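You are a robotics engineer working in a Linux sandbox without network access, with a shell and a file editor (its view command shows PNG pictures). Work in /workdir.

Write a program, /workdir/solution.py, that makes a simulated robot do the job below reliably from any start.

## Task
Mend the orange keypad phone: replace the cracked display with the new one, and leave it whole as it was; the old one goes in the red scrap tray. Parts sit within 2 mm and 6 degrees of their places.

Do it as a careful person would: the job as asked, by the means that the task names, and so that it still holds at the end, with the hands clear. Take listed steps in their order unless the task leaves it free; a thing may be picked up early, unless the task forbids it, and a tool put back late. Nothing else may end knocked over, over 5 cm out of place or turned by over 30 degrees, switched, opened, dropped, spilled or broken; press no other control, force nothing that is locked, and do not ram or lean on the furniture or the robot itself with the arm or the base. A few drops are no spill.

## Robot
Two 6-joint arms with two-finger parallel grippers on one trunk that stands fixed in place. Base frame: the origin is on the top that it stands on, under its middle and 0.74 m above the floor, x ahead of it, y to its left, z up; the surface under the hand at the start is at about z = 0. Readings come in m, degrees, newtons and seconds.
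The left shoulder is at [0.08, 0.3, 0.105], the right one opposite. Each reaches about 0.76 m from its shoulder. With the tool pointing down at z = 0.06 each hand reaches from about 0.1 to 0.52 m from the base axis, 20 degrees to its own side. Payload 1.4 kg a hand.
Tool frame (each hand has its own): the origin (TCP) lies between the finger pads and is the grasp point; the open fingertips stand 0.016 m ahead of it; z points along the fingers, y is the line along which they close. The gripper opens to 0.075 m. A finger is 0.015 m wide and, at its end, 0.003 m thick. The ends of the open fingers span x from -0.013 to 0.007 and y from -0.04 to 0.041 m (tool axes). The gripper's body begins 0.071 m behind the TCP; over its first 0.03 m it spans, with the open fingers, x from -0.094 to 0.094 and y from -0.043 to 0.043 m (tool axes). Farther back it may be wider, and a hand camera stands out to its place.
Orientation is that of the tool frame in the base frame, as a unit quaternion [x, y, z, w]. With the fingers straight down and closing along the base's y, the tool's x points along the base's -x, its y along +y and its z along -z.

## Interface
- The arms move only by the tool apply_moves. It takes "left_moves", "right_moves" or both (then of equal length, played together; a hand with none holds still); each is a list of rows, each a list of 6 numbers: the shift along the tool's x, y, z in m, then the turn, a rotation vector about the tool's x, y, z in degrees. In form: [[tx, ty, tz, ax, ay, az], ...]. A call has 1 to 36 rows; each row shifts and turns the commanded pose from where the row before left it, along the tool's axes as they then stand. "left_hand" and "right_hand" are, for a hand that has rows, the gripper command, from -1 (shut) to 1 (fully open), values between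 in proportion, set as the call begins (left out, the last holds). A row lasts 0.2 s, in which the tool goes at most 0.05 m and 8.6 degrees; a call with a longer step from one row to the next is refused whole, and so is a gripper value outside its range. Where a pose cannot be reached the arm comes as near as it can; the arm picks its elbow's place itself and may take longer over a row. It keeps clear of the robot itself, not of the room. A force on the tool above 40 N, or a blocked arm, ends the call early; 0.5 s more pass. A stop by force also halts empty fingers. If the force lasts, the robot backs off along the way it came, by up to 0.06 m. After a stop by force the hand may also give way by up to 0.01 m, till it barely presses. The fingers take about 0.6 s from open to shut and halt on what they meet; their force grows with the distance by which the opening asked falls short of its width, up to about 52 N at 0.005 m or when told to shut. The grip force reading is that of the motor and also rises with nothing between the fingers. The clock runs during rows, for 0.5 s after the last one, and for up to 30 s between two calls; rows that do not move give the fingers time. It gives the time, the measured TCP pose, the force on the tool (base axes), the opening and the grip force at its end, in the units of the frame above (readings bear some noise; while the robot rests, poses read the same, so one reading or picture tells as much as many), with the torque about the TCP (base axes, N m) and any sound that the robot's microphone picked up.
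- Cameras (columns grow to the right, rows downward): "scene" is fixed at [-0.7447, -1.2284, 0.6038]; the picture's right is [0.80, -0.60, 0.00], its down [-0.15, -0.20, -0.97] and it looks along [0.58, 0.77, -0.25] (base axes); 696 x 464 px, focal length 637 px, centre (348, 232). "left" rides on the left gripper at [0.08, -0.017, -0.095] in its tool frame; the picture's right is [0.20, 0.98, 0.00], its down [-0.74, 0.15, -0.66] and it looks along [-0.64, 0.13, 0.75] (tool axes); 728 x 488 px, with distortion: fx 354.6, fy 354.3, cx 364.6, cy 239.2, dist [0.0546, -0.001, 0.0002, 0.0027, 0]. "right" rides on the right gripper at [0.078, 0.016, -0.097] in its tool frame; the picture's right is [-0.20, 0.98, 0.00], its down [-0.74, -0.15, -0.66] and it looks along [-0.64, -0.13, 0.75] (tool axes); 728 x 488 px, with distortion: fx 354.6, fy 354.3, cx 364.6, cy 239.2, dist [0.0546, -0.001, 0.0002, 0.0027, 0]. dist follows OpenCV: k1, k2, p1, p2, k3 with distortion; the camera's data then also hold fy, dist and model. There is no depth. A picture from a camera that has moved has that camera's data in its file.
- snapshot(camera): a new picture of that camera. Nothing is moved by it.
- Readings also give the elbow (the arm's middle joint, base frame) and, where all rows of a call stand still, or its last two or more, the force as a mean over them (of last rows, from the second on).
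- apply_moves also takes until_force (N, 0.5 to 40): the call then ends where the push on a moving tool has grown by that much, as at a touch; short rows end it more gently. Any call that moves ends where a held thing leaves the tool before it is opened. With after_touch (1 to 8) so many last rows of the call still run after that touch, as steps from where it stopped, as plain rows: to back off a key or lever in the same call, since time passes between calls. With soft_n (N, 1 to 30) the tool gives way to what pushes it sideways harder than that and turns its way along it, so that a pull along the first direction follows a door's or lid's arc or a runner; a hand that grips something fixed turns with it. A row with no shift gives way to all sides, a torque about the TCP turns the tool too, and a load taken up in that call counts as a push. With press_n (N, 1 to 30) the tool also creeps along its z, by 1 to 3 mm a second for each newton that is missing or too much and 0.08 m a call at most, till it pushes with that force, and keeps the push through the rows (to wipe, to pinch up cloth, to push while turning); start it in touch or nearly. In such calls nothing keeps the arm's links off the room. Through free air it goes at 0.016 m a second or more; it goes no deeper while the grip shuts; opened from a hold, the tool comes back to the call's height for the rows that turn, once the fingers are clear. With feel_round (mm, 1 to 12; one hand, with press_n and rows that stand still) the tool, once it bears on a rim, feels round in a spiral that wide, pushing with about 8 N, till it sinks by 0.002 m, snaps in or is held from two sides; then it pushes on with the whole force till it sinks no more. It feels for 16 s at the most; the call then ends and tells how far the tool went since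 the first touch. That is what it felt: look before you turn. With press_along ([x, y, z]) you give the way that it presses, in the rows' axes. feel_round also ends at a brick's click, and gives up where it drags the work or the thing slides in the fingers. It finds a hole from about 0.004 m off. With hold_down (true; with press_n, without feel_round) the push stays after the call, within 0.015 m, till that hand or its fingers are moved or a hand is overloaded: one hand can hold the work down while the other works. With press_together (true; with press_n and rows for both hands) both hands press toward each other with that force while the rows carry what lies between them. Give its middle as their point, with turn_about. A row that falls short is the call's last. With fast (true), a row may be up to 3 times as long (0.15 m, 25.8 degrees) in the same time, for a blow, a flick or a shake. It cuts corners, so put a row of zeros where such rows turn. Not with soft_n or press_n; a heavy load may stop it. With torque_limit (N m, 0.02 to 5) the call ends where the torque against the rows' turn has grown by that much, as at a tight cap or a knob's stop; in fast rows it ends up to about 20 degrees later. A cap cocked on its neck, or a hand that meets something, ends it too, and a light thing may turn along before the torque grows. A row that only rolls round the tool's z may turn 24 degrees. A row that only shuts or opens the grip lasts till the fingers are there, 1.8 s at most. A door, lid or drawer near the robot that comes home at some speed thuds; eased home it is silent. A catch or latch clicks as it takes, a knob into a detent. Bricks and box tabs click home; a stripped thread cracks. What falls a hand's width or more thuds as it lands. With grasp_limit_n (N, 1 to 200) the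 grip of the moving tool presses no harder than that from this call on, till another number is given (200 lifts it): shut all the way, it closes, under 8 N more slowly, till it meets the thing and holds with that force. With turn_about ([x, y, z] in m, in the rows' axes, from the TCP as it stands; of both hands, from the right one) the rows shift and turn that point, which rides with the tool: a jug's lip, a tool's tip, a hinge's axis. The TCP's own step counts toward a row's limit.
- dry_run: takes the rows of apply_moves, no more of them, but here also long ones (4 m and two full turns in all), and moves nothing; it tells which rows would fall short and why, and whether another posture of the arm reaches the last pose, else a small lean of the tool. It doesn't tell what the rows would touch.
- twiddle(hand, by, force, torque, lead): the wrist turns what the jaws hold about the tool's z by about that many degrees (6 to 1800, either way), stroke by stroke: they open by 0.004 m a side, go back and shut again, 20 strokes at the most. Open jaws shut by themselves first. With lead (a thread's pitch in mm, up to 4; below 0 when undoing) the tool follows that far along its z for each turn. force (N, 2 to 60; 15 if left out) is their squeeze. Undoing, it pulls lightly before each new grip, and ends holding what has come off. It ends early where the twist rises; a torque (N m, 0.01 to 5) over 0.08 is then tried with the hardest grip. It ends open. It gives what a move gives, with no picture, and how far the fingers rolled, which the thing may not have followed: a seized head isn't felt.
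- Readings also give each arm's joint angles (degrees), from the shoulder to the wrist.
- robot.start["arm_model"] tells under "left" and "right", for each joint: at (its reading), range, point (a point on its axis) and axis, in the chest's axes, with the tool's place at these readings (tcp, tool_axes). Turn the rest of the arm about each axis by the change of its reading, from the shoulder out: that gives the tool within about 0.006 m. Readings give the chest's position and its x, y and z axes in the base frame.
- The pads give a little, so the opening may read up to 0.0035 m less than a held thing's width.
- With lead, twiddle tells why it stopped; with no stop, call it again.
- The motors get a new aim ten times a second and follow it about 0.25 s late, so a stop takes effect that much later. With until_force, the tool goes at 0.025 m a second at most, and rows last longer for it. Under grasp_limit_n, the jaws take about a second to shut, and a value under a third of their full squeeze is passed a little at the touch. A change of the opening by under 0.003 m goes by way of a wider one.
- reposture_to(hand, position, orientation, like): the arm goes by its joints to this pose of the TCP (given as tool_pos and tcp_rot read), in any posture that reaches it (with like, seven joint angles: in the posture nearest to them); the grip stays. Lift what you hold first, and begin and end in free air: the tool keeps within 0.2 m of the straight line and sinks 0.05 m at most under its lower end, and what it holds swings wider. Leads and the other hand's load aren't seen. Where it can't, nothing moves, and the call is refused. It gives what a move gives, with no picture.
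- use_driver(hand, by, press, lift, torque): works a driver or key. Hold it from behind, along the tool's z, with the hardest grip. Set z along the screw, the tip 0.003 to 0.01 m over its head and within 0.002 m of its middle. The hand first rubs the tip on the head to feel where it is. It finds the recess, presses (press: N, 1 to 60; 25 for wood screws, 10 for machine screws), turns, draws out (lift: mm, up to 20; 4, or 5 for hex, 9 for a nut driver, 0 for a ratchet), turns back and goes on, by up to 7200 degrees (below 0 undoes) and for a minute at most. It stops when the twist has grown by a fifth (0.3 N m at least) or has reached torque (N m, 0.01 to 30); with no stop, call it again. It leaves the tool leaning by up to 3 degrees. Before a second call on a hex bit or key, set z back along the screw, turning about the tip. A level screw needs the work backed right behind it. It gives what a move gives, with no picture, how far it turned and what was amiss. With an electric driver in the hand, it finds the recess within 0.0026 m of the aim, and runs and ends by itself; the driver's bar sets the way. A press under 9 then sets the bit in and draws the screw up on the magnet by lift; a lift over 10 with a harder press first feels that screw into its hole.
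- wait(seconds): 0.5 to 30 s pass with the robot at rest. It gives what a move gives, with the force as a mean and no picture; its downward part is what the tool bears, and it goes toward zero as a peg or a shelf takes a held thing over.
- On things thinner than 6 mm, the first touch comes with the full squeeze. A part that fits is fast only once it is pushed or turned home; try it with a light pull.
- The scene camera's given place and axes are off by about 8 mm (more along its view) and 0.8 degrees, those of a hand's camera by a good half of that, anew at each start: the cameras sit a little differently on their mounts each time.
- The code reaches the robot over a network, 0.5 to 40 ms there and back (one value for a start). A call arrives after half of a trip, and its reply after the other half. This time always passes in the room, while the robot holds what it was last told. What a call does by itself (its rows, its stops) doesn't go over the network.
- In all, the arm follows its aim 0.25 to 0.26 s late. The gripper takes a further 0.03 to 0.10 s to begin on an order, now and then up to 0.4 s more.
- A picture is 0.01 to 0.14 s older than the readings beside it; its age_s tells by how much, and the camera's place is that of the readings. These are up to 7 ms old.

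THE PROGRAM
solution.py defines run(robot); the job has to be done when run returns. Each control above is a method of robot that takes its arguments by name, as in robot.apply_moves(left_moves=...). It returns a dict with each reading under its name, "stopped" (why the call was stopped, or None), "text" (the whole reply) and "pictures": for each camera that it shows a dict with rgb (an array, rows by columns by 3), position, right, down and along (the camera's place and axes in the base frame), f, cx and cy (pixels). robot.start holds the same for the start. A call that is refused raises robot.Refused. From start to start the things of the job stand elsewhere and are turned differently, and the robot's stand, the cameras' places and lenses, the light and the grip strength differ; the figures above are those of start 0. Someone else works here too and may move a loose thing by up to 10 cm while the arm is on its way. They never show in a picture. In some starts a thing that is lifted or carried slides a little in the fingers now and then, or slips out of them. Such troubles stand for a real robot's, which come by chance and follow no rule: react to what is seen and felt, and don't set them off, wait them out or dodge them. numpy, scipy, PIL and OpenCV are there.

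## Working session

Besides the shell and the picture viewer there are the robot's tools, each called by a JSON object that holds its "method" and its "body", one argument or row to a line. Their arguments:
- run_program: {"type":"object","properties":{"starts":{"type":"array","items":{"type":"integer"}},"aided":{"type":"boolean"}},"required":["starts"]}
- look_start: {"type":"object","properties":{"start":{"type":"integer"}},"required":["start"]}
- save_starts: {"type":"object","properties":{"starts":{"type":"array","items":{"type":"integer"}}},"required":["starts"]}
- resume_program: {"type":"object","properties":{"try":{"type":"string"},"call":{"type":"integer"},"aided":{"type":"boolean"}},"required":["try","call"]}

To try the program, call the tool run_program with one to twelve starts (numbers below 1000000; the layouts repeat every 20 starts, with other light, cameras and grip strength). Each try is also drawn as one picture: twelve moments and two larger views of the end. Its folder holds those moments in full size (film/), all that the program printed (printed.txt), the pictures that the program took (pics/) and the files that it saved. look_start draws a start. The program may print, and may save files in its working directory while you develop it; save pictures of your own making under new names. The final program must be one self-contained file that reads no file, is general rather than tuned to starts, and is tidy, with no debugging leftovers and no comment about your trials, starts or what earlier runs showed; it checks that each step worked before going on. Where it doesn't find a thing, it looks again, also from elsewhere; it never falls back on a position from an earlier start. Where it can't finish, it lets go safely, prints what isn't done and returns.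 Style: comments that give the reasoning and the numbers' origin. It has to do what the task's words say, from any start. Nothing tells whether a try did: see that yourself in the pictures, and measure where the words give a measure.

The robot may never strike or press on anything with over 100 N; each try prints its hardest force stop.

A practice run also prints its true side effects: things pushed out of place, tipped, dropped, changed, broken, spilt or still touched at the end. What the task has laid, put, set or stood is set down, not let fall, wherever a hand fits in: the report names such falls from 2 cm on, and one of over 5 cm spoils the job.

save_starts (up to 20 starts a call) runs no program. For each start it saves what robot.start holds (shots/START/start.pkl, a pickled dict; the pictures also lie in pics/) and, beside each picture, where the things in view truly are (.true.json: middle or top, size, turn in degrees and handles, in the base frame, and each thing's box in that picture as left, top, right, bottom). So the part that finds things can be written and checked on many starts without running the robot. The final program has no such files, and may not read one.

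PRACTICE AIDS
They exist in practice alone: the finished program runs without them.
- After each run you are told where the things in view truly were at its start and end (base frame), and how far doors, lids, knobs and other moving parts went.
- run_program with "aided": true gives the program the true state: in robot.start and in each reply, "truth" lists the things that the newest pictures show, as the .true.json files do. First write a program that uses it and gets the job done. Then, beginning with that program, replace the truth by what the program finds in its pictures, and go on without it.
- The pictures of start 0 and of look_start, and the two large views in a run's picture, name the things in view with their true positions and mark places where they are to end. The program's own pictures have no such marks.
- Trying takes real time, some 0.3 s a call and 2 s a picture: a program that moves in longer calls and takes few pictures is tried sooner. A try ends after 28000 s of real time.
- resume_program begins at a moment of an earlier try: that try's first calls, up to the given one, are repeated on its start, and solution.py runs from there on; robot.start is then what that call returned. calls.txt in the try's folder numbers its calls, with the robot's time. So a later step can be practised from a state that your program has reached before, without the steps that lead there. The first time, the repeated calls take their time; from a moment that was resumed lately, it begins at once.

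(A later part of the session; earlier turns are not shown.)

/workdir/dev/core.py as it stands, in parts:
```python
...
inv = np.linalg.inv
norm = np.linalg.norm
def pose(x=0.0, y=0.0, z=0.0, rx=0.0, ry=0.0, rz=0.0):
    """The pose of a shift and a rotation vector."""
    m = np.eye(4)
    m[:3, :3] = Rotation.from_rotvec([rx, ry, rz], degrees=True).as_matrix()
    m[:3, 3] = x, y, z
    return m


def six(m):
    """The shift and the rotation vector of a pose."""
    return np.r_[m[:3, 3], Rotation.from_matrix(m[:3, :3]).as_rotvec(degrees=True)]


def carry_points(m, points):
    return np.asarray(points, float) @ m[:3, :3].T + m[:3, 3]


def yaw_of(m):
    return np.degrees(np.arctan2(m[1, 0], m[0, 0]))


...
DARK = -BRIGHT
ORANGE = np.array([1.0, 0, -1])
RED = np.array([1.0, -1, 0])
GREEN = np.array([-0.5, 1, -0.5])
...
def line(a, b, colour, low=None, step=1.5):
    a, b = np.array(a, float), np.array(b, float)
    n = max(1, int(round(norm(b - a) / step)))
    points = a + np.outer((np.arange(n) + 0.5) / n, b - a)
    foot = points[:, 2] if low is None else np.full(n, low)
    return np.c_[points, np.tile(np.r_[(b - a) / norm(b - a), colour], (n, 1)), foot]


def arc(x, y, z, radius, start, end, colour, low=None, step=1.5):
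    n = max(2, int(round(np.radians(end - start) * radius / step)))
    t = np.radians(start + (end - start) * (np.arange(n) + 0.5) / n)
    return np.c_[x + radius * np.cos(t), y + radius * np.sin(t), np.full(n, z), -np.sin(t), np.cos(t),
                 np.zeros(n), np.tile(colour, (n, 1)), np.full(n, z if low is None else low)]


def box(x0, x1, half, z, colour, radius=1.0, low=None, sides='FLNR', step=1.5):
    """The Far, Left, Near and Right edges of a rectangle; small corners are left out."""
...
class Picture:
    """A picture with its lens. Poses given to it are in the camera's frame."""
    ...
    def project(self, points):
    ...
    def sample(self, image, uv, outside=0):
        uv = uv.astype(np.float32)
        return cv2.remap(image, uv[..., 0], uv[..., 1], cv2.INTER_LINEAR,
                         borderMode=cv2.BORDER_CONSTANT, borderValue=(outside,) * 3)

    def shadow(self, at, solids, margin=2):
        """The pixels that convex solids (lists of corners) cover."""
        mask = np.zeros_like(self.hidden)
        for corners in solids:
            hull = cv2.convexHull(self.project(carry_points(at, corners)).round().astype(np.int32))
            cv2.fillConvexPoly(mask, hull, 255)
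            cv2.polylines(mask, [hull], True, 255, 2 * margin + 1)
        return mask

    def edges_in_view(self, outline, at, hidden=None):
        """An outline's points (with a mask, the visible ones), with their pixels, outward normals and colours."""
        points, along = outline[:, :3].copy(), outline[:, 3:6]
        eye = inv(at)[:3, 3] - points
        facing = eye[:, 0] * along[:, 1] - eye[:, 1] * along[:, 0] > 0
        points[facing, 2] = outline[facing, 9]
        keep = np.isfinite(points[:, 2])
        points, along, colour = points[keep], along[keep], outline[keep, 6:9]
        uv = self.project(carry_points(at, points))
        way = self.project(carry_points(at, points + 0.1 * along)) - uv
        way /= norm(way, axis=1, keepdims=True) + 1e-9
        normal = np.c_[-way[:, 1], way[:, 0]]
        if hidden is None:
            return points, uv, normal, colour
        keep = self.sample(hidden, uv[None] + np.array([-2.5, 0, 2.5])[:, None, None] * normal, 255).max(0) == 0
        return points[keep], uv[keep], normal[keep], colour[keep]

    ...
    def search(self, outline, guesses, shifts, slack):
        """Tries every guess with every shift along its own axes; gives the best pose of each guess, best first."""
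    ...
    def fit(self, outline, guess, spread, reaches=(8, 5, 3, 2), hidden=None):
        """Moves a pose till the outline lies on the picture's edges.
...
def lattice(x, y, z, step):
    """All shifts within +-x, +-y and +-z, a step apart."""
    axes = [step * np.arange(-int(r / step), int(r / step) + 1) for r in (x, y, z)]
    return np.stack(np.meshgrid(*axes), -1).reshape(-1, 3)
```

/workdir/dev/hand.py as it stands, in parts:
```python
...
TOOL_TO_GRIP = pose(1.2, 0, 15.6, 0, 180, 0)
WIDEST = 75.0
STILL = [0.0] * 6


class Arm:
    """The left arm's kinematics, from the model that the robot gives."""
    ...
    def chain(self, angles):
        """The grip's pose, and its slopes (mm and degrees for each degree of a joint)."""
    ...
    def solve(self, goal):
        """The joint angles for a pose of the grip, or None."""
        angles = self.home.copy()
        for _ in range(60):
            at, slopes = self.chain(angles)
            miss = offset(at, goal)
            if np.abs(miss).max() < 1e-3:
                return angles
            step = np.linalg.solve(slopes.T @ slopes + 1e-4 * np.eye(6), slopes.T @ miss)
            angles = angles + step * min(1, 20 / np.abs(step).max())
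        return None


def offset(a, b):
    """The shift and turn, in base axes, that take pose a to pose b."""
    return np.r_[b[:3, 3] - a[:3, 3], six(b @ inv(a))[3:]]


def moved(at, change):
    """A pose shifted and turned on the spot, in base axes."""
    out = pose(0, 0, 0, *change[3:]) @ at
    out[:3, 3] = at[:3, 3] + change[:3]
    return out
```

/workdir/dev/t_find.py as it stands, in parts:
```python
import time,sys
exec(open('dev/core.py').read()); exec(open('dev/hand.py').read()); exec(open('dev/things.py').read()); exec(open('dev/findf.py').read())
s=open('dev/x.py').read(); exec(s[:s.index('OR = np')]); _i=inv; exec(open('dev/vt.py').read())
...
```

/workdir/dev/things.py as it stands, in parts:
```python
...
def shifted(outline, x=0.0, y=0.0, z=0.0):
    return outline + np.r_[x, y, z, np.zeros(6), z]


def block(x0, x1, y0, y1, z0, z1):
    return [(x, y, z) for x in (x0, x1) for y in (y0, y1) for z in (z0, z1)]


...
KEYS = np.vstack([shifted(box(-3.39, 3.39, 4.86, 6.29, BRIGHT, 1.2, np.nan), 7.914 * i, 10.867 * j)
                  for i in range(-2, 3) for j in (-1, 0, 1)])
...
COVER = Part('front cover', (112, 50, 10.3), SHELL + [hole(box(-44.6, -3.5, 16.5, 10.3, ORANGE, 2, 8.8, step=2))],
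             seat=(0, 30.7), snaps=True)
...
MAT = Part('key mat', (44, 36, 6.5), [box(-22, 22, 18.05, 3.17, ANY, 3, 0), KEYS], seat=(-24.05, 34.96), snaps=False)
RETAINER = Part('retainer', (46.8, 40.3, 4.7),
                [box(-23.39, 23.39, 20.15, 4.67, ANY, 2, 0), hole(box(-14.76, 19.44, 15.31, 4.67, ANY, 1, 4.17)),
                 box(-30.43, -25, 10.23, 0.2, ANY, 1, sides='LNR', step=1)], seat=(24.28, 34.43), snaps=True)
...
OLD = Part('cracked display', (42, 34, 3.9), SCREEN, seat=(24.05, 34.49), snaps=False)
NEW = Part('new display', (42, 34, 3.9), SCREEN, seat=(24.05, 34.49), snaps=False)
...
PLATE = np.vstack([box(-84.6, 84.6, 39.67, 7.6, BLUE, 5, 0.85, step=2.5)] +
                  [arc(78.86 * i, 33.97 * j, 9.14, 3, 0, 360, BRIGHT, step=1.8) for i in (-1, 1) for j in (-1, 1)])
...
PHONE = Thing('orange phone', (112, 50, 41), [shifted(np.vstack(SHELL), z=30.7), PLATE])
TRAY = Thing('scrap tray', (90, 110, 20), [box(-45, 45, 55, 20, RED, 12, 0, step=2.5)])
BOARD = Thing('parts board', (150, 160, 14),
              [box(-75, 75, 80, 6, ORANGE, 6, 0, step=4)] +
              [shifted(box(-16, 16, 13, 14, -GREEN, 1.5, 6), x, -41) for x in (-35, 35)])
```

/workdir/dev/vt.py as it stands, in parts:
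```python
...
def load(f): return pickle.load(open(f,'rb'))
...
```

View /workdir/v/m.jpg

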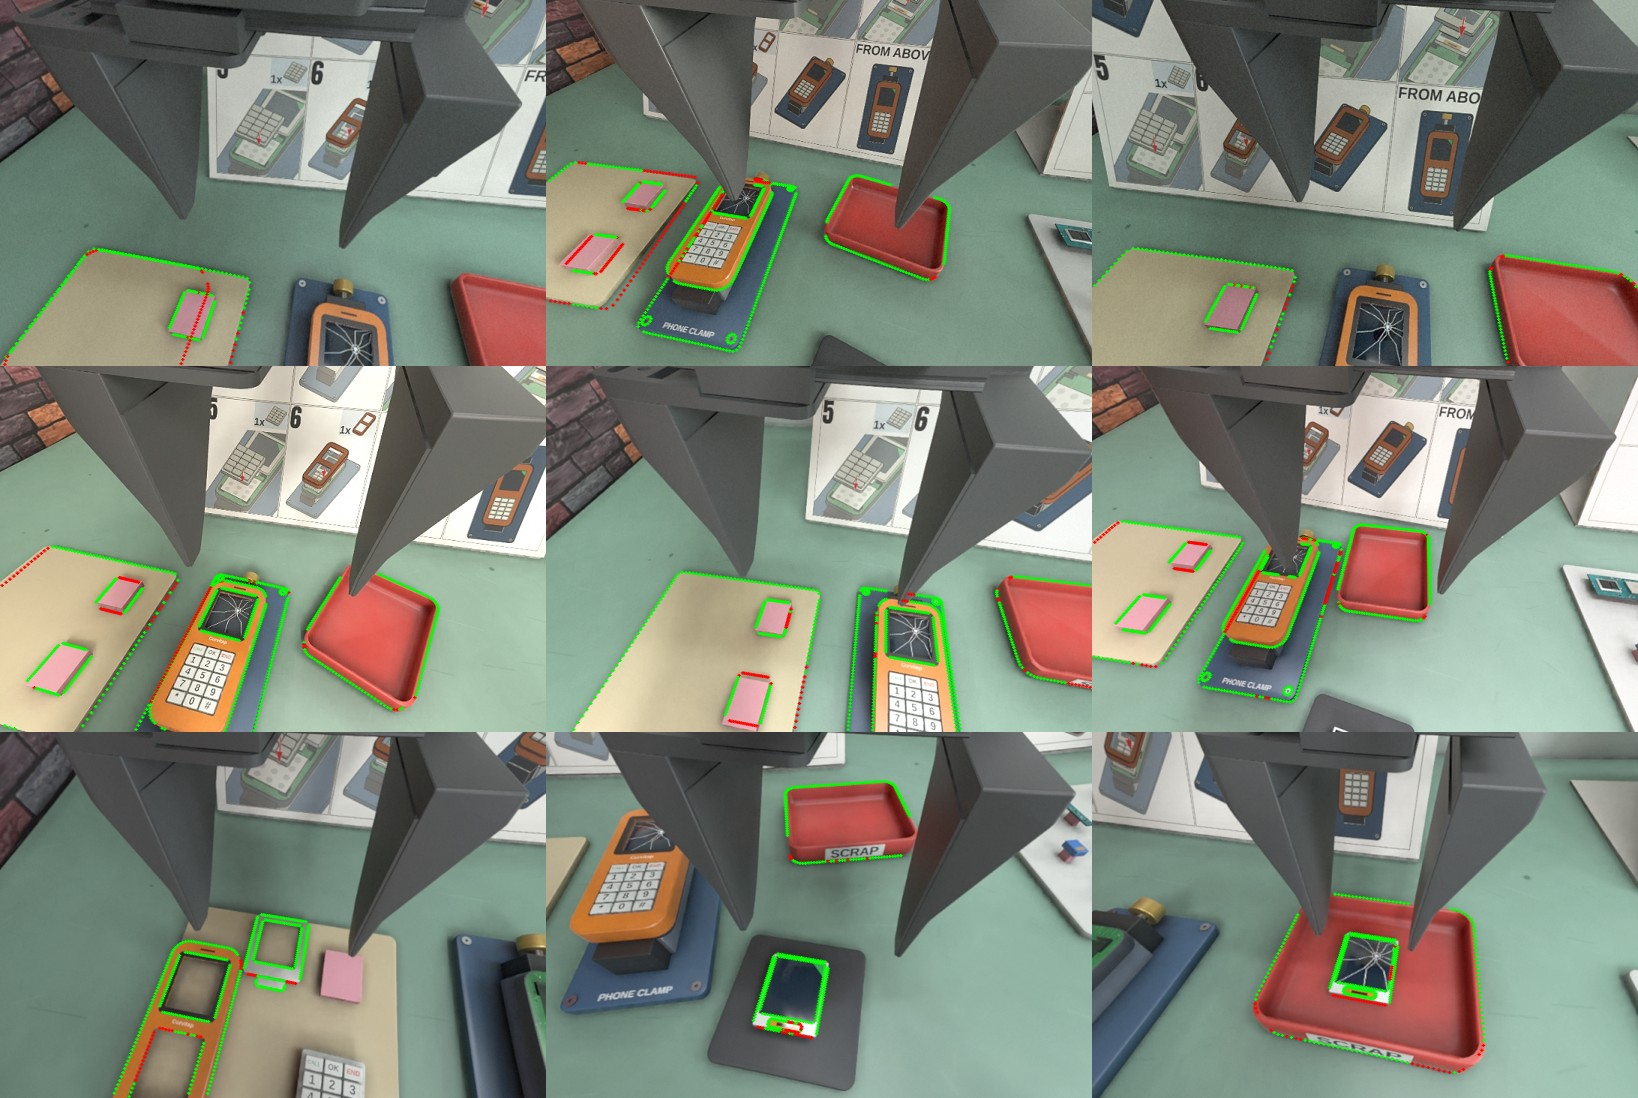

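```bash
cd /workdir; python3 - <<'E'
s=open('dev/hand.py').read()
s=s.replace('''        return None


def offset''','''        return None

    def allows(self, angles, margin):
        return angles is not None and (np.abs(angles - self.limits.mean(1)) < np.ptp(self.limits, axis=1) / 2 - margin).all()


def offset''')
s+='''

# Corners of the left finger's silhouette in the grip frame, y counted from its inner face.
FINGER = np.array([(-6.26, 13.99, 44.6), (-6.11, 7.54, 28.86), (-6.13, 2.6, 1.24),
                   (-5.52, -0.07, 2), (5.51, -0.12, 2), (29.63, 0.67, 28.6)])
FINGER_SOLIDS = [[(-6, 0, 2), (6, 0, 2), (-6, 2.6, 1), (6, 2.6, 2), (-6, 7.5, 29), (30, 0, 29), (-6, 0, 29)],
                 [(-6, 7.5, 29), (30, 0, 29), (-6, 0, 29), (-7, 32, 82), (60, 0, 72), (-7, 0, 82)]]


def finger_outline(opening):
    rows = []
    for side in (-1, 1):
        corners = (FINGER + [0, opening / 2, 0]) * [1, side, 1]
        for a, b in zip(corners, corners[1:]):
            # The fingers are dark grey on a lighter, greener ground; the short edge at the tip gets closer points.
            cut, step = (0.25, 0.7) if norm(b - a) < 5 else (0.1, 1.5)
            rows.append(line(a + cut * (b - a), b - cut * (b - a), (0.3, -1.3, 0), step=step))
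            rows[-1][:, 3:6] *= side
    return np.vstack(rows)


class Trouble(Exception):
    """A step went wrong. The hand is made safe, and the step is tried again."""


class Hand:
    """The left hand with its camera. Poses are true ones: the readings, corrected by what the camera saw."""
    STIFFNESS = np.array([80, 80, 80, 10, 10, 10])      # N m/rad: each joint's torque over its lag

    def __init__(self, robot):
        self.robot, self.reply, self.arm = robot, robot.start, Arm(robot.start)
        self.command = self.reading()
        camera = robot.start['pictures']['left']
        lens = pose(*1000 * np.array(camera['position']))
        lens[:3, :3] = Rotation.from_matrix(np.transpose([camera[k] for k in ('right', 'down', 'along')])).as_matrix()
        self.eye = inv(lens) @ self.arm.grip    # the grip's pose in the camera's frame
        self.calibrated = False
        self.bias = np.zeros(6)                 # how far each joint truly stands from its reading
        self.rest = np.zeros(6)                 # the hand's error that the bias leaves unexplained
        self.trim = np.zeros(3)                 # how far the command leads the hand against friction
        self.load, self.held = None, None       # the part in the fingers, and its pose in the grip frame
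        self.heard = ''

    def reading(self):
        tool = pose(*1000 * np.array(self.reply['left_tool_pos']))
        tool[:3, :3] = Rotation.from_quat(self.reply['left_tcp_rot']).as_matrix()
        return tool @ TOOL_TO_GRIP

    def opening(self):
        return 1000 * self.reply['left_opening']

    def at(self):
        return moved(self.arm.chain(self.arm.solve(self.reading()) + self.bias)[0], self.rest)

    def reaches(self, goal, margin=3):
        angles = self.arm.solve(goal)
        return angles is not None and self.arm.allows(angles - self.bias, margin)

    def aim(self, goal, force=(0, 0, 0), point=None):
        """The command that takes the hand to a pose and, if something holds it there, pushes with a force (N).

        The joints are springs, so each is sent on by its share of the torque over its stiffness."""
        angles = self.arm.solve(moved(goal, np.r_[self.trim, 0, 0, 0] - self.rest))
        if angles is None:
            raise Trouble('a pose is out of reach')
        lever = np.zeros(3) if point is None else point - goal[:3, 3]
        torque = self.arm.chain(angles)[1].T @ np.r_[np.degrees(force), np.cross(lever, force)] / 1000
        return self.arm.chain(angles - self.bias + np.degrees(torque / self.STIFFNESS))[0]

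    def send(self, commands, step=20.0, pause=1, opening=None):
        """Moves through commands in rows of at most step mm and 6 degrees, then rests for pause rows."""
        way = [self.command]
        for command in commands:
            start = way[-1]
            change = offset(start, command)
            count = int(max(1, np.ceil(norm(change[:3]) / step), np.ceil(norm(change[3:]) / 6)))
            way += [moved(start, change * (i + 1) / count) for i in range(count)]
        way += way[-1:] * pause
        options = {} if opening is None else {'left_hand': float(np.clip(2 * opening / WIDEST - 1, -1, 1))}
        for first in range(0, len(way) - 1, 36):
            tools = [grip @ inv(TOOL_TO_GRIP) for grip in way[first:first + 37]]
            rows = [(six(inv(a) @ b) / [1000, 1000, 1000, 1, 1, 1]).tolist() for a, b in zip(tools, tools[1:])]
            self.reply = self.robot.apply_moves(left_moves=rows, **options)
            self.command = tools[-1] @ TOOL_TO_GRIP
            self.heard += str(self.reply.get('heard', ''))
            cut_short = self.reply['stopped'] or any('out of reach' in key for key in self.reply)
            if cut_short:
                self.command = self.reading()
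            if self.load and self.opening() < self.load.width - 6:
                name, self.load = self.load.name, None
                raise Trouble(f'the {name} slipped out of the fingers')
            if cut_short:
                raise Trouble(f'a move was cut short: {self.reply["stopped"] or "out of reach"}')

    def go(self, *goals, **options):
        self.trim[:] = 0
        self.send([self.aim(goal) for goal in goals], **options)

    def settle(self, goal, tolerance, step=8.0):
        """The joints stick, then jump by about 1 mm, so the command is nudged till the hand happens to be close."""
        for _ in range(10):
            self.send([self.aim(goal)], step)
            miss = offset(self.at(), goal)[:3]
            if (np.abs(miss) <= tolerance).all():
                return
            self.trim = np.clip(self.trim + 0.6 * miss, -4, 4)

    def open(self, opening):
        self.load = None
        self.send([], pause=4, opening=opening)

    def shut(self, part):
        """Grips; the pads give, so a part that is held squarely reads 1.4 mm less than its width."""
        self.send([], pause=6, opening=0)
        if abs(self.opening() - (part.width - 1.4)) > 2:
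            raise Trouble(f'the fingers shut to {self.opening():.0f} mm, not on the {part.name}')
        self.load = part

    def look(self):
        """A new picture, with the fingers and their load masked. It also shows how the load lies now."""
        picture = Picture(self.robot.snapshot(camera='left')['pictures']['left'])
        opening = self.opening()
        if not self.calibrated:
            # The camera sits some 4 mm and 0.3 degrees from its stated place; the fingers show where.
            outline = finger_outline(opening)
            guess = picture.search(outline, [self.eye], lattice(13, 13, 13, 1.5), 1)[0]
            eye, share, _ = picture.fit(outline, guess, (3, 3, 3, 0.3, 0.3, 0.3), (5, 3, 2))
            if share > 0.75:
                self.eye, self.calibrated = eye, True
        picture.hide(self.eye, [(np.array(solid) + [0, opening / 2, 0]) * [1, side, 1]
                                for solid in FINGER_SOLIDS for side in (-1, 1)])
        if self.load:
            self.held = self.see_load(picture)
            picture.hide(self.eye @ self.held, self.load.solids)
        return picture

    def see_load(self, picture):
        """The pads fix a part's side-to-side place, roll and yaw; it can only slide and pitch between them."""
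        outline, last, spread = self.load.outline, self.eye @ self.held, (2, 0.5, 2, 0.7, 3, 0.7)
        at, share, _ = picture.fit(outline, last, spread, (3, 2, 2))
        if share < 0.8:
            guesses = [last @ pose(ry=pitch) for pitch in range(-30, 31, 5)]
            fits = [picture.fit(outline, guess, spread, (3, 2, 2))
                    for guess in picture.search(outline, guesses, lattice(10, 0, 6, 1), 1)[:4]]
            at, share, _ = max(fits + [(at, share, 0)], key=lambda fit: fit[1])
        if share < 0.5:
            raise Trouble(f'cannot see how the {self.load.name} lies in the fingers')
        return inv(self.eye) @ at
'''
open('dev/hand.py','w').write(s.replace('STILL = [0.0] * 6\n',''))
s=open('dev/core.py').read()
a=s.index("    def shadow(self"); b=s.index("    def edges_in_view")
s=s[:a]+'''    def shadow(self, at, solids):
        """The pixels that convex solids (lists of corners) cover, and 2 more all round."""
        mask = np.zeros_like(self.hidden)
        for corners in solids:
            hull = cv2.convexHull(self.project(carry_points(at, corners)).round().astype(np.int32))
            cv2.fillConvexPoly(mask, hull, 255)
            cv2.polylines(mask, [hull], True, 255, 5)
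        return mask

    def hide(self, at, solids):
        self.hidden |= self.shadow(at, solids)
        self.maps.clear()

    def colours(self, at, points):
        """The log colours at those of some points that are in view."""
        uv = self.project(carry_points(at, points))[None]
        return np.log(self.sample(self.rgb, uv)[self.sample(self.hidden, uv, 255) == 0] + 15)

'''+s[b:]
open('dev/core.py','w').write(s)
s=open('dev/things.py').read()
a=s.index("BODY = "); b=s.index("PHONE = ")
s=s[:a]+'''RIM = box(-53.5, 53.5, 22.47, 34, GREEN, 8.9, step=2)
DOMES = np.vstack([arc(9 * i - 40.5, 11 * j, 34.63, 2.68, 0, 360, DARK, step=2) for i in range(4) for j in (-1, 0, 1)])
SEATED_KEYS = shifted(KEYS, x=-24.05, z=34.96)
'''+s[b:]
s+='''

# Where each part waits on the board: clear of the others by the fingers' room. The mat lies on a pad;
# the other two lie flat, since a pad would pass through their windows.
PARKING = {COVER: pose(-16, 52, 6), MAT: pose(-35, -41, 14), RETAINER: pose(48, 3, 6), NEW: pose(35, -41, 14)}


def cracked(picture, at):
    """Cracks are thin bright lines over more than a twentieth of the glass; glare and reflections are broad."""
    uv = picture.project(carry_points(at, np.stack(np.meshgrid(np.arange(-12, 17, 0.5), np.arange(-13, 13, 0.5), 3.62), -1)[:, :, 0]))
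    grey = np.log(picture.sample(picture.rgb, uv).mean(2) + 15)
    lines = cv2.morphologyEx(cv2.blur(grey, (2, 2)), cv2.MORPH_TOPHAT, np.ones((7, 7), np.uint8))
    return (lines > 0.15)[picture.sample(picture.hidden, uv, 255) == 0].mean() > 0.05


def looks_right(thing, picture, at):
    """Tells things of a like outline apart by what lies within it."""
    if thing in (OLD, NEW):
        return cracked(picture, at) == (thing is OLD)
    if thing is TRAY:
        floor = picture.colours(at, lattice(30, 40, 0, 5) + [0, 0, 4])
        return len(floor) > 20 and np.median(floor @ RED) > 0.35
    if thing is RETAINER:
        # The cover's window has the same size, but orange round it.
        frame = picture.colours(at, [(x, y, 4.7) for x in range(-22, 23, 2) for y in (-19.5, 19.5)] +
                                [(-22, y, 4.7) for y in range(-18, 19, 2)])
        return len(frame) > 15 and np.percentile(frame @ ORANGE, 80) < 0.45
    return True
'''
open('dev/things.py','w').write(s)
E
cat > dev/job.py <<'E'


# ------------------------------------------------------------------ the job

OVER_ALL = 47.0     # a height that clears the phone (41.5), the tallest thing, with the arm's error
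BITE = 0.8          # the fingertips end this far above a part's foot: lower, they would land on the phone's body


class Job:
    def __init__(self, robot):
        self.hand = Hand(robot)
        self.where = {}                                 # where each thing was seen last
        self.fitted = {COVER, MAT, RETAINER, OLD}       # the parts that sit in the phone
        # How uncertain the six joints' bias and the phone's x, y, z and yaw are.
        self.doubt = np.diag(np.square([2.0] * 6 + [30, 30, 4, 10]))

    # -------------------------------------------------------------- seeing

    def world(self):
        """The pose of the base frame in the camera's frame."""
        return self.hand.eye @ inv(self.hand.at())

    def sight_phone(self, picture, loose=None, learn=True):
        """Corrects the hand's pose by the phone in a picture, in which a loose part may lie on it."""
        hand, phone = self.hand, self.where[PHONE]
        marks = [PHONE.outline] if COVER in self.fitted else [PLATE, RIM]
        marks.append(SEATED_KEYS if MAT in self.fitted else DOMES)
        hidden = picture.shadow(loose[1], loose[0].solids) if loose else None
        at, share, hits = picture.fit(np.vstack(marks), self.world() @ phone, (2, 2, 2, 1, 1, 1), (4, 3, 2), hidden)
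        if share < 0.55 or hits < 50:
            raise Trouble('cannot see the phone in its clamp')
        self.learn(inv(at) @ hand.eye, learn)

    def learn(self, grip, lasting=True):
        """Takes in where the grip was seen in the phone's frame.

        The hand's error comes mostly from a steady bias of each joint, which a Kalman filter estimates
        together with the phone's place. A hand that presses is bent, so nothing lasting is learnt from it."""
        hand = self.hand
        angles = hand.arm.solve(hand.reading())
        if lasting:
            at, slopes = hand.arm.chain(angles + hand.bias)
            seen = self.where[PHONE] @ grip
            swing = np.r_[np.radians(np.cross([0, 0, 1], seen[:3, 3] - self.where[PHONE][:3, 3])), 0, 0, 1]
            slopes = np.c_[slopes, -np.eye(6)[:, :3], -swing]
            noise = np.diag(np.square([0.7, 0.7, 0.7, 0.3, 0.3, 0.3]))      # play in the gears
            gain = self.doubt @ slopes.T @ inv(slopes @ self.doubt @ slopes.T + noise)
            change = gain @ offset(at, seen)
            self.doubt -= gain @ slopes @ self.doubt
            hand.bias += change[:6]
            self.where[PHONE] = moved(self.where[PHONE], np.r_[change[6:9], 0, 0, change[9]])
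        hand.rest = offset(hand.arm.chain(angles + hand.bias)[0], self.where[PHONE] @ grip)

    def measure(self, thing, picture, guess, reach=9.0, least=0.7):
        """A thing's pose near a guess, or None. Most of its edges in view must lie where its shape puts them."""
        world = self.world()
        lean = 3 if thing is PHONE else 1.5     # the phone is seen before the hand's tilt is known
        guesses = [world @ guess @ pose(rz=yaw) for yaw in range(-6, 7, 2)]
        starts = [world @ guess] + picture.search(thing.outline, guesses, lattice(reach, reach, 6, 1.5), 2)[:2]
        fits = [picture.fit(thing.outline, start, (3, 3, 5, lean, lean, 3), (6, 4, 3, 2)) for start in starts]
        at, share, hits = max(fits, key=lambda fit: fit[1] * fit[2])
        if share > least and hits > 0.3 * len(thing.outline) and looks_right(thing, picture, at):
            return inv(world) @ at
        return None

    def spot(self, thing, picture):
        """The places anywhere in a picture where a thing seems to lie, at any yaw."""
        world = self.world()
        cells = lattice(700, 700, 0, 50) + [0, 0, thing.level]
        ahead = carry_points(world, cells)
        in_view = (np.abs(picture.project(ahead) - picture.centre) < picture.centre + 20).all(1)
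        cells = cells[in_view & (ahead[:, 2] > 60) & (norm(ahead, axis=1) < 380)]
        yaws = range(-90, 90, 8) if thing is TRAY else range(-180, 180, 8)      # the tray's two ends are alike
        guesses = [world @ pose(*cell, rz=yaw) for cell in cells for yaw in yaws]
        tried = []
        for at in picture.search(thing.outline[::len(thing.outline) // 100 + 1], guesses, lattice(27, 27, 0, 3), 4):
            if all(norm(six(inv(other) @ at) * [1, 1, 1, 0, 0, 0.4]) > 7 for other in tried):
                tried.append(at)
            if len(tried) == 4:
                break
        places = [self.measure(thing, picture, inv(world) @ at, least=0.62) for at in tried]
        return [at for at in places if at is not None]

    def views(self, around):
        """Takes pictures of the bench, nearest to a point first. They are taken from short of the leaflets."""
        bench = [np.array([x, y]) for x in (150, 235, 320) for y in range(-50, 551, 120)]
        around = np.array([np.clip(around[0], 150, 320), around[1]])
        for x, y in [around] + sorted(bench, key=lambda point: norm(point - around)):
            # From this height the camera has the 90 by 200 mm under the hand in clear view. A load stays low.
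            goal = pose(x, y, OVER_ALL if self.hand.load else 115)
            if self.hand.reaches(goal):
                self.travel(goal)
                yield self.hand.look()

    def find(self, thing, viewpoint):
        """Looks for a thing where it was seen last, then all round; each find is confirmed from a viewpoint near it."""
        def guesses():
            last = self.where.get(thing)
            if last is not None:
                yield last
            for picture in self.views((self.where.get(PHONE, self.hand.at()) if last is None else last)[:2, 3]):
                yield from self.spot(thing, picture)

        for guess in guesses():
            if self.hand.reaches(viewpoint(guess)):
                self.travel(viewpoint(guess))
                picture = self.hand.look()
                at = self.measure(thing, picture, guess, reach=12)
                if at is not None:
                    self.where[thing] = at
                    return picture
        raise Trouble(f'cannot find the {thing.name}')

    # -------------------------------------------------------------- moving

    def travel(self, goal, **options):
        """Goes up, across and down, with the fingertips or the load's foot just high enough."""
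        hand = self.hand
        start = hand.at()
        hang = -carry_points(hand.held, np.vstack(hand.load.solids))[:, 2].min() if hand.load else -4.0
        floor = OVER_ALL + max(hang, 0 if hand.load else 4) + (self.where[PHONE][2, 3] if PHONE in self.where else 0)
        ends = [moved(at, [0, 0, max(floor - at[2, 3], 0), 0, 0, 0]) for at in (start, goal)]
        way = [moved(ends[0], offset(*ends) * share) for share in np.linspace(0, 1, 5)]
        for at in way[1:-1]:
            # Within 0.13 m of its first joint's axis the arm can't point down.
            out = at[:2, 3] - hand.arm.points[0, :2]
            at[:2, 3] += out * max(130 / norm(out) - 1, 0)
        if norm(offset(start, goal)[:2]) < 4:
            way = []
        hand.go(*way, goal, step=20 if hand.load else 30, **options)

    def above(self, at, height=OVER_ALL + 4):
        """The level pose over a place, at its yaw."""
        return pose(at[0, 3], at[1, 3], height + self.where[PHONE][2, 3], rz=yaw_of(at))

    def holding(self, at):
        """The hand's pose that brings its load to a pose."""
        return at @ inv(self.hand.held)

    def load_at(self):
        return self.hand.at() @ self.hand.held

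    # -------------------------------------------------------------- steps

    def survey(self):
        """Finds the phone, learns the hand's error from it, and makes sure that all else is there before opening it."""
        hand = self.hand
        hand.open(WIDEST)
        start = hand.at()
        hand.go(pose(200, start[1, 3], 115), step=30)
        picture = self.find(PHONE, lambda at: pose(at[0, 3] - 15, at[1, 3], 90, rz=np.clip(yaw_of(at), -45, 45)))
        if not hand.calibrated:
            raise Trouble('cannot see the fingers')
        grip = inv(self.where[PHONE]) @ hand.at()
        self.where[PHONE] = pose(*self.where[PHONE][:2, 3], 0, rz=yaw_of(self.where[PHONE]))
        self.learn(grip)
        missing = [BOARD, TRAY, NEW]
        for picture in self.views(self.where[PHONE][:2, 3] - [30, 0]):
            for thing in missing[:]:
                for at in self.spot(thing, picture)[:1]:
                    self.where[thing] = at
                    missing.remove(thing)
            if not missing:
                break
        if missing:
            raise Trouble('cannot find the ' + ', the '.join(thing.name for thing in missing))
        for part in self.fitted:
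            self.where[part] = self.where[PHONE] @ part.seat

    def in_phone(self, at):
        x, y, z = (inv(self.where[PHONE]) @ at)[:3, 3]
        return abs(x) < 60 and abs(y) < 25 and z > 20

    def locate(self, part):
        """Finds a part and leaves the open hand over it."""
        hand = self.hand
        if abs(hand.opening() - WIDEST) > 3:
            self.travel(self.above(hand.at()), opening=WIDEST)
        picture = self.find(part, lambda at: self.above(at))
        if self.in_phone(self.where[part]):
            seen = self.world() @ self.where[part]
            self.sight_phone(picture, None if part in self.fitted else (part, seen))
            self.where[part] = inv(self.world()) @ seen

    def pick(self, part):
        """Grips a part across its middle and lifts it a little."""
        hand = self.hand
        room = part.width + 11
        hand.go(self.where[part] @ pose(z=part.height + 7), step=15, opening=room, pause=3)
        for _ in range(5):
            hand.settle(self.where[part] @ pose(z=BITE), (1.2, 1.2, 0.45))
            at = self.measure(part, hand.look(), self.where[part], reach=3)
            if at is None:
                raise Trouble(f'the {part.name} is no longer between the fingers')
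            self.where[part] = at
            if (np.abs((inv(at) @ hand.at())[:3, 3] - [0, 0, BITE]) < (2, 2, 0.7)).all():
                break
        start = hand.at()
        hand.held = inv(start) @ self.where[part]
        hand.held[1, 3] = 0
        hand.shut(part)
        self.fitted.discard(part)
        # The snaps let go at about 5 N, which the soft arm builds up over 7 mm.
        hand.go(moved(start, [0, 0, 14 if part.snaps else 10, 0, 0, 0]), step=3)
        hand.look()
        self.where[part] = self.load_at()
        if self.where[part][2, 3] - (start @ hand.held)[2, 3] < 5:
            raise Trouble(f'the {part.name} does not come up')

    def let_go(self):
        """Opens the fingers where they stand and rises clear."""
        hand = self.hand
        part = hand.load
        self.where[part] = self.load_at()
        here = hand.at()
        hand.go(here)
        hand.open(part.width + 9)
        hand.go(moved(here, [0, 0, part.height + 6, 0, 0, 0]), step=5)

    def set_down(self, thing, place):
        """Lays the load on a place of the board or the tray, which is looked at again first."""
        hand = self.hand

        def spot_on(at):
            if thing is TRAY:
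                return pose(*carry_points(at, place[:3, 3]), rz=yaw_of(self.where[PHONE]))
            return at @ place

        self.find(thing, lambda at: self.holding(self.above(spot_on(at), OVER_ALL)))
        goal = self.holding(spot_on(self.where[thing]))
        hand.settle(goal @ pose(z=8), 1.2, step=10)
        for depth in range(3, 16, 3):
            hand.send([hand.aim(moved(goal, [0, 0, -depth, 0, 0, 0]))], step=2)
            # It has landed once the hand stays 2 mm above its command, which is more than friction leaves.
            if hand.at()[2, 3] - (goal[2, 3] - depth) > 2:
                return self.let_go()
        raise Trouble(f'the {hand.load.name} finds no ground on the {thing.name}')

    def misfit(self, part, at):
        """How far a part's corners lie from their places in the seat: at most sideways, and at most above."""
        corners = block(-part.length / 2, part.length / 2, -part.width / 2, part.width / 2, 0, 0)
        miss = carry_points(inv(self.where[PHONE] @ part.seat) @ at, corners) - corners
        return np.abs(miss[:, :2]).max(), miss[:, 2].max()

    def push(self, part, stages, pivot=(0, 0, 0)):
        """Leads the load through stages: (shift and turn about a pivot, from its seat; force; rows to get there)."""
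        hand, phone = self.hand, self.where[PHONE]
        anchor = phone @ part.seat @ pose(*pivot)
        commands = []
        for (a, force_a, _), (b, force_b, count) in zip(stages, stages[1:]):
            for row in np.linspace(np.r_[a, force_a], np.r_[b, force_b], count + 1)[1:]:
                at = anchor @ pose(*row[:6])
                commands.append(hand.aim(self.holding(at @ inv(pose(*pivot))), phone[:3, :3] @ row[6:], at[:3, 3]))
        hand.send(commands)

    def slide_in(self, part):
        """Puts a loose part between its guides, which leave 0.3 mm of play and have no chamfer.

        The arm can't stop that exactly, so the guides steer. Tilted, the part sets its far left corner down
        3 mm inside them, while its other corners clear their 2 mm. It slides left to the guide, lowers its
        far edge, slides ahead to the guides, and lowers the rest. Half a degree of yaw centres its near end."""
        corner = (part.length / 2, part.width / 2, 0)
        start = (-2.5, -3, 4, -6, 5, 0.5)
        anchor = self.where[PHONE] @ part.seat @ pose(*corner)
        self.hand.settle(self.holding(anchor @ pose(*start) @ inv(pose(*corner))), 0.8)
        self.push(part, [(start, (0, 0, 0), 0),
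                         ((-2.5, -3, 0, -6, 5, 0.5), (0, 0, -1.5), 4),
                         ((-2.5, 0.3, 0, -6, 5, 0.5), (0, 3.5, -1.2), 5),
                         ((-2.5, 0.3, 0, 0.5, 5, 0.5), (0, 1.5, -1.5), 5),
                         ((0.3, 0.3, 0, 0.5, 5, 0.5), (4.5, 0.5, -1), 6),
                         ((0.3, 0.3, 0, 0, -0.5, 0.5), (2, 1.5, -2), 6),
                         ((0, 0, 0, 0, 0, 0), (0, 0, -2), 3)], corner)

    def snap_on(self, part):
        """Lowers a part on its snaps, which draw it in from 1 mm off. Circling under a light push helps them."""
        home = (0, 0, 0, 0, 0, 0)
        start = (0, 0, 6.5, 0, 0, 0)
        self.hand.settle(self.holding(self.where[PHONE] @ part.seat @ pose(*start)), (0.5, 0.5, 1))
        circle = [(home, (1.5 * np.cos(angle), 1.5 * np.sin(angle), -3), 2) for angle in np.radians(range(0, 361, 60))]
        self.push(part, [(start, (0, 0, 0), 0), (home, (0, 0, -2), 6), *circle, (home, (0, 0, -5), 2)])

    def insert(self, part):
        """Seats the load in the phone, and lets go only when it is seen to be down."""
        hand = self.hand
        home = (0, 0, 0, 0, 0, 0)
        self.travel(self.holding(self.above(self.where[PHONE] @ part.seat, OVER_ALL)))
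        for _ in range(8):
            self.sight_phone(hand.look())
            hand.heard = ''
            (self.snap_on if part.snaps else self.slide_in)(part)
            self.sight_phone(hand.look(), learn=False)
            aside, up = self.misfit(part, self.load_at())
            if part.snaps and aside < 1.2:
                # Twice the force that the snaps need, and a third of what lifts the body out of its clamp.
                self.push(part, [(home, (0, 0, -5), 0), (home, (0, 0, -11), 4), (home, (0, 0, -2), 4)])
                if 'snap' in hand.heard:
                    return self.let_go()
            elif aside < 1.2 and up < 1.6:
                return self.let_go()
            hand.go(moved(hand.at(), [0, 0, 12, 0, 0, 0]), step=3)
        raise Trouble(f'the {part.name} does not go into its seat')

    def bring(self, part, target):
        """Moves a part to the phone, the board or the tray, and looks whether it is there."""
        for _ in range(4):
            self.locate(part)
            if self.arrived(part, target):
                return
            self.pick(part)
            if target is PHONE:
                self.insert(part)
            else:
                self.set_down(target, PARKING[part] if target is BOARD else pose(z=4))
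        raise Trouble(f'the {part.name} does not stay where it is put')

    def arrived(self, part, target):
        at = self.where[part]
        if target is PHONE:
            aside, up = self.misfit(part, at)
            if aside < 1.2 and up < 1.3:
                self.fitted.add(part)
            return part in self.fitted
        x, y, z = (inv(self.where[target]) @ at)[:3, 3]
        return abs(x) < target.length / 2 and abs(y) < target.width / 2 and z < 20

    def recover(self):
        """After trouble: lays down what is still held, and rises."""
        hand = self.hand
        if hand.load:
            part = hand.load
            self.set_down(*((TRAY, pose(z=4)) if part is OLD else (BOARD, PARKING[part])))
        elif hand.opening() < WIDEST - 3:
            hand.open(min(hand.opening() + 9, WIDEST))
        self.travel(self.above(hand.at()))


def run(robot):
    job = Job(robot)
    job.survey()
    steps = [(COVER, BOARD), (MAT, BOARD), (RETAINER, BOARD), (OLD, TRAY),
             (NEW, PHONE), (RETAINER, PHONE), (MAT, PHONE), (COVER, PHONE)]
    troubles = 0
    for part, target in steps:
        while True:
            try:
                job.bring(part, target)
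                break
            except Trouble as trouble:
                print(f'{trouble}; trying again')
                troubles += 1
                job.recover()
                if troubles > 8:
                    print('Not done')
                    return
    job.travel(job.above(job.where[PHONE] @ pose(x=-20), 100))
    print('Done')
E
cat > dev/dbg.py <<'E'


# ---- development only
import pickle, time, traceback
np.set_printoptions(precision=1, suppress=True, linewidth=200)
LOG = open('log.txt', 'w'); STATE = dict(n=0, job=None, t0=time.time())
def log(*a):
    print(*a, file=LOG, flush=True)
def _wrap(cls, name, after=None, before=None):
    f = getattr(cls, name)
    def g(self, *a, **k):
        if before: before(self, *a, **k)
        r = f(self, *a, **k)
        if after: after(self, r, *a, **k)
        return r
    setattr(cls, name, g)
def _init(self, r, *a): STATE['job'] = self
_wrap(Job, '__init__', _init)
_P = Picture.__init__
def _pinit(self, data):
    _P(self, data); STATE['n'] += 1; self.n = STATE['n']; j = STATE['job']
    if j:
        h = j.hand
        pickle.dump(dict(pic={k: v for k, v in data.items() if k != 'rgb'}, eye=h.eye, at=h.at(), w=h.opening(), load=h.load and h.load.name, held=h.held,
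                         where={t.name: m for t, m in j.where.items()}, fitted=[p.name for p in j.fitted], png=cv2.imencode('.png', data['rgb'][..., ::-1])[1]), open('p%03d.pkl' % self.n, 'wb'))
Picture.__init__ = _pinit
FITS = []
_wrap(Picture, 'fit', lambda s, r, o, *a, **k: FITS.append((r[1], r[2], r[2] / len(o))))
def _best():
    b = max(FITS, key=lambda f: f[0] * f[1]) if FITS else (0, 0, 0); FITS.clear(); return '%.2f/%.2f' % (b[0], b[2])
_clear = lambda *a, **k: FITS.clear()
def _rel(j, m): return six(inv(j.where[PHONE]) @ m) if PHONE in j.where else six(m)
_wrap(Job, 'measure', lambda s, r, t, p, g, **k: log('  p%d measure' % p.n, t.name, _best(), 'guess', _rel(s, g)[[0, 1, 2, 5]], None if r is None else _rel(s, r), 'hand', None if r is None else six(inv(r) @ s.hand.at())), _clear)
_wrap(Job, 'sight_phone', lambda s, r, p, *a, **k: log('  p%d phone' % p.n, _best(), 'rest', s.hand.rest), _clear)
_wrap(Hand, 'see_load', lambda s, r, p: log('  p%d held' % p.n, _best(), six(r)), _clear)
_wrap(Job, 'misfit', lambda s, r, p, at: log('  misfit', p.name, '%.2f %.2f' % r, six(inv(s.where[PHONE] @ p.seat) @ at), s.hand.heard, 'IN' if s.hand.load else 'FREE'))
_wrap(Hand, 'shut', lambda s, r, p: log('  shut %.1f' % s.opening()))
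_wrap(Job, 'survey', lambda s, r: log('bias', s.hand.bias, 'phone', six(s.where[PHONE]), 'eye', six(inv(s.hand.eye))))
for _n in ('bring', 'pick', 'insert', 'set_down', 'recover', 'let_go'):
    _wrap(Job, _n, None, lambda s, *a, _n=_n: log('%s t=%.0f real=%.0f' % (_n, s.hand.reply['time_s'], time.time() - STATE['t0']), *[x.name for x in a if isinstance(x, Thing)]))
_T = Trouble.__init__
def _tinit(self, m):
    _T(self, m); r = STATE['job'].hand.reply; log('TROUBLE', m, '| t', r['time_s'], 'stopped', r['stopped'], 'heard', r.get('heard'), 'hand', _rel(STATE['job'], STATE['job'].hand.at()))
Trouble.__init__ = _tinit
E
cat > dev/mk.sh <<'E'
#!/bin/bash
cd /workdir; if [ "$1" = final ]; then cat dev/core.py dev/things.py dev/hand.py dev/job.py > solution.py; else cat dev/core.py dev/things.py dev/hand.py dev/job.py dev/dbg.py > solution.py; fi
python3 -c "import ast;ast.parse(open('solution.py').read())"
E
chmod +x dev/mk.sh; dev/mk.sh
```

```text
(no output)
```

{"method": "run_program", "body": {
  "starts": [2]
}}

```text
start 2: the program ran to its end; ended at 655 s after 643 calls; force stops 0; side effects: none; picture: runs/017_start2/film.png
truly, at the start (base frame, m): new display middle [0.165, 0.096, 0.016], turned -107.0 degrees; white key mat middle [0.234, 0.188, 0.038], turned -90.0 degrees; green keypad phone body middle [0.258, 0.188, 0.031], turned -90.0 degrees; orange front cover middle [0.258, 0.188, 0.036], turned -90.0 degrees; cracked display middle [0.282, 0.188, 0.036], turned -90.0 degrees; scrap tray top [0.328, 0.038, 0.004], turned -90.0 degrees; phone rebuild leaflet middle [0.527, -0.352, 0.133], turned -90.0 degrees; keypad phone leaflet middle [0.538, 0.23, 0.133], turned -90.0 degrees; stripped grey chassis middle [0.273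, -0.352, 0.027], turned -90.0 degrees; beige parts board middle [0.258, 0.348, 0.007], turned -90.0 degrees; teal logic board middle [0.313, -0.141, 0.016], turned -90.0 degrees; white parts board middle [0.273, -0.187, 0.007], turned -90.0 degrees; square camera module middle [0.259, -0.179, 0.018], turned -90.0 degrees; blue earphone socket middle [0.259, -0.131, 0.017], turned -90.0 degrees; green port board middle [0.213, -0.145, 0.016], turned -90.0 degrees; grey parts board middle [0.273, -0.517, 0.009], turned -90.0 degrees
truly, at the end (base frame, m): new display middle [0.165, 0.096, 0.016], turned -107.0 degrees; white key mat middle [0.225, 0.308, 0.018], turned -89.0 degrees; green keypad phone body middle [0.258, 0.188, 0.031], turned -90.0 degrees; steel display retainer middle [0.279, 0.188, 0.037], turned -90.0 degrees; orange front cover middle [0.24, 0.399, 0.011], turned -90.0 degrees; cracked display middle [0.282, 0.188, 0.036], turned -90.0 degrees; scrap tray top [0.328, 0.038, 0.004], turned -90.0 degrees; phone rebuild leaflet middle [0.527, -0.352, 0.133], turned -90.0 degrees; stripped grey chassis middle [0.273, -0.352, 0.027], turned -90.0 degrees; black spares board middle [0.165, 0.096, 0.007], turned -107.0 degrees; red scrap tray middle [0.328, 0.038, 0.01], turned -90.0 degrees; beige parts board middle [0.258, 0.348, 0.007], turned -90.0 degrees; teal logic board middle [0.313, -0.141, 0.016], turned -90.0 degrees; white parts board middle [0.273, -0.187, 0.007], turned -90.0 degrees; square camera module middle [0.259, -0.179, 0.018], turned -90.0 degrees; blue earphone socket middle [0.259, -0.131, 0.017], turned -90.0 degrees
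the key mat does not stay where it is put; trying again
the fingers shut to 0 mm, not on the retainer; trying again
the fingers shut to 0 mm, not on the retainer; trying again
the fingers shut to 0 mm, not on the retainer; trying again
the fingers shut to 0 mm, not on the retainer; trying again
the fingers shut to 0 mm, not on the retainer; trying again
the fingers shut to 0 mm, not on the retainer; trying again
the fingers shut to 0 mm, not on the retainer; trying again
the fingers shut to 0 mm, not on the retainer; trying again
Not done
```

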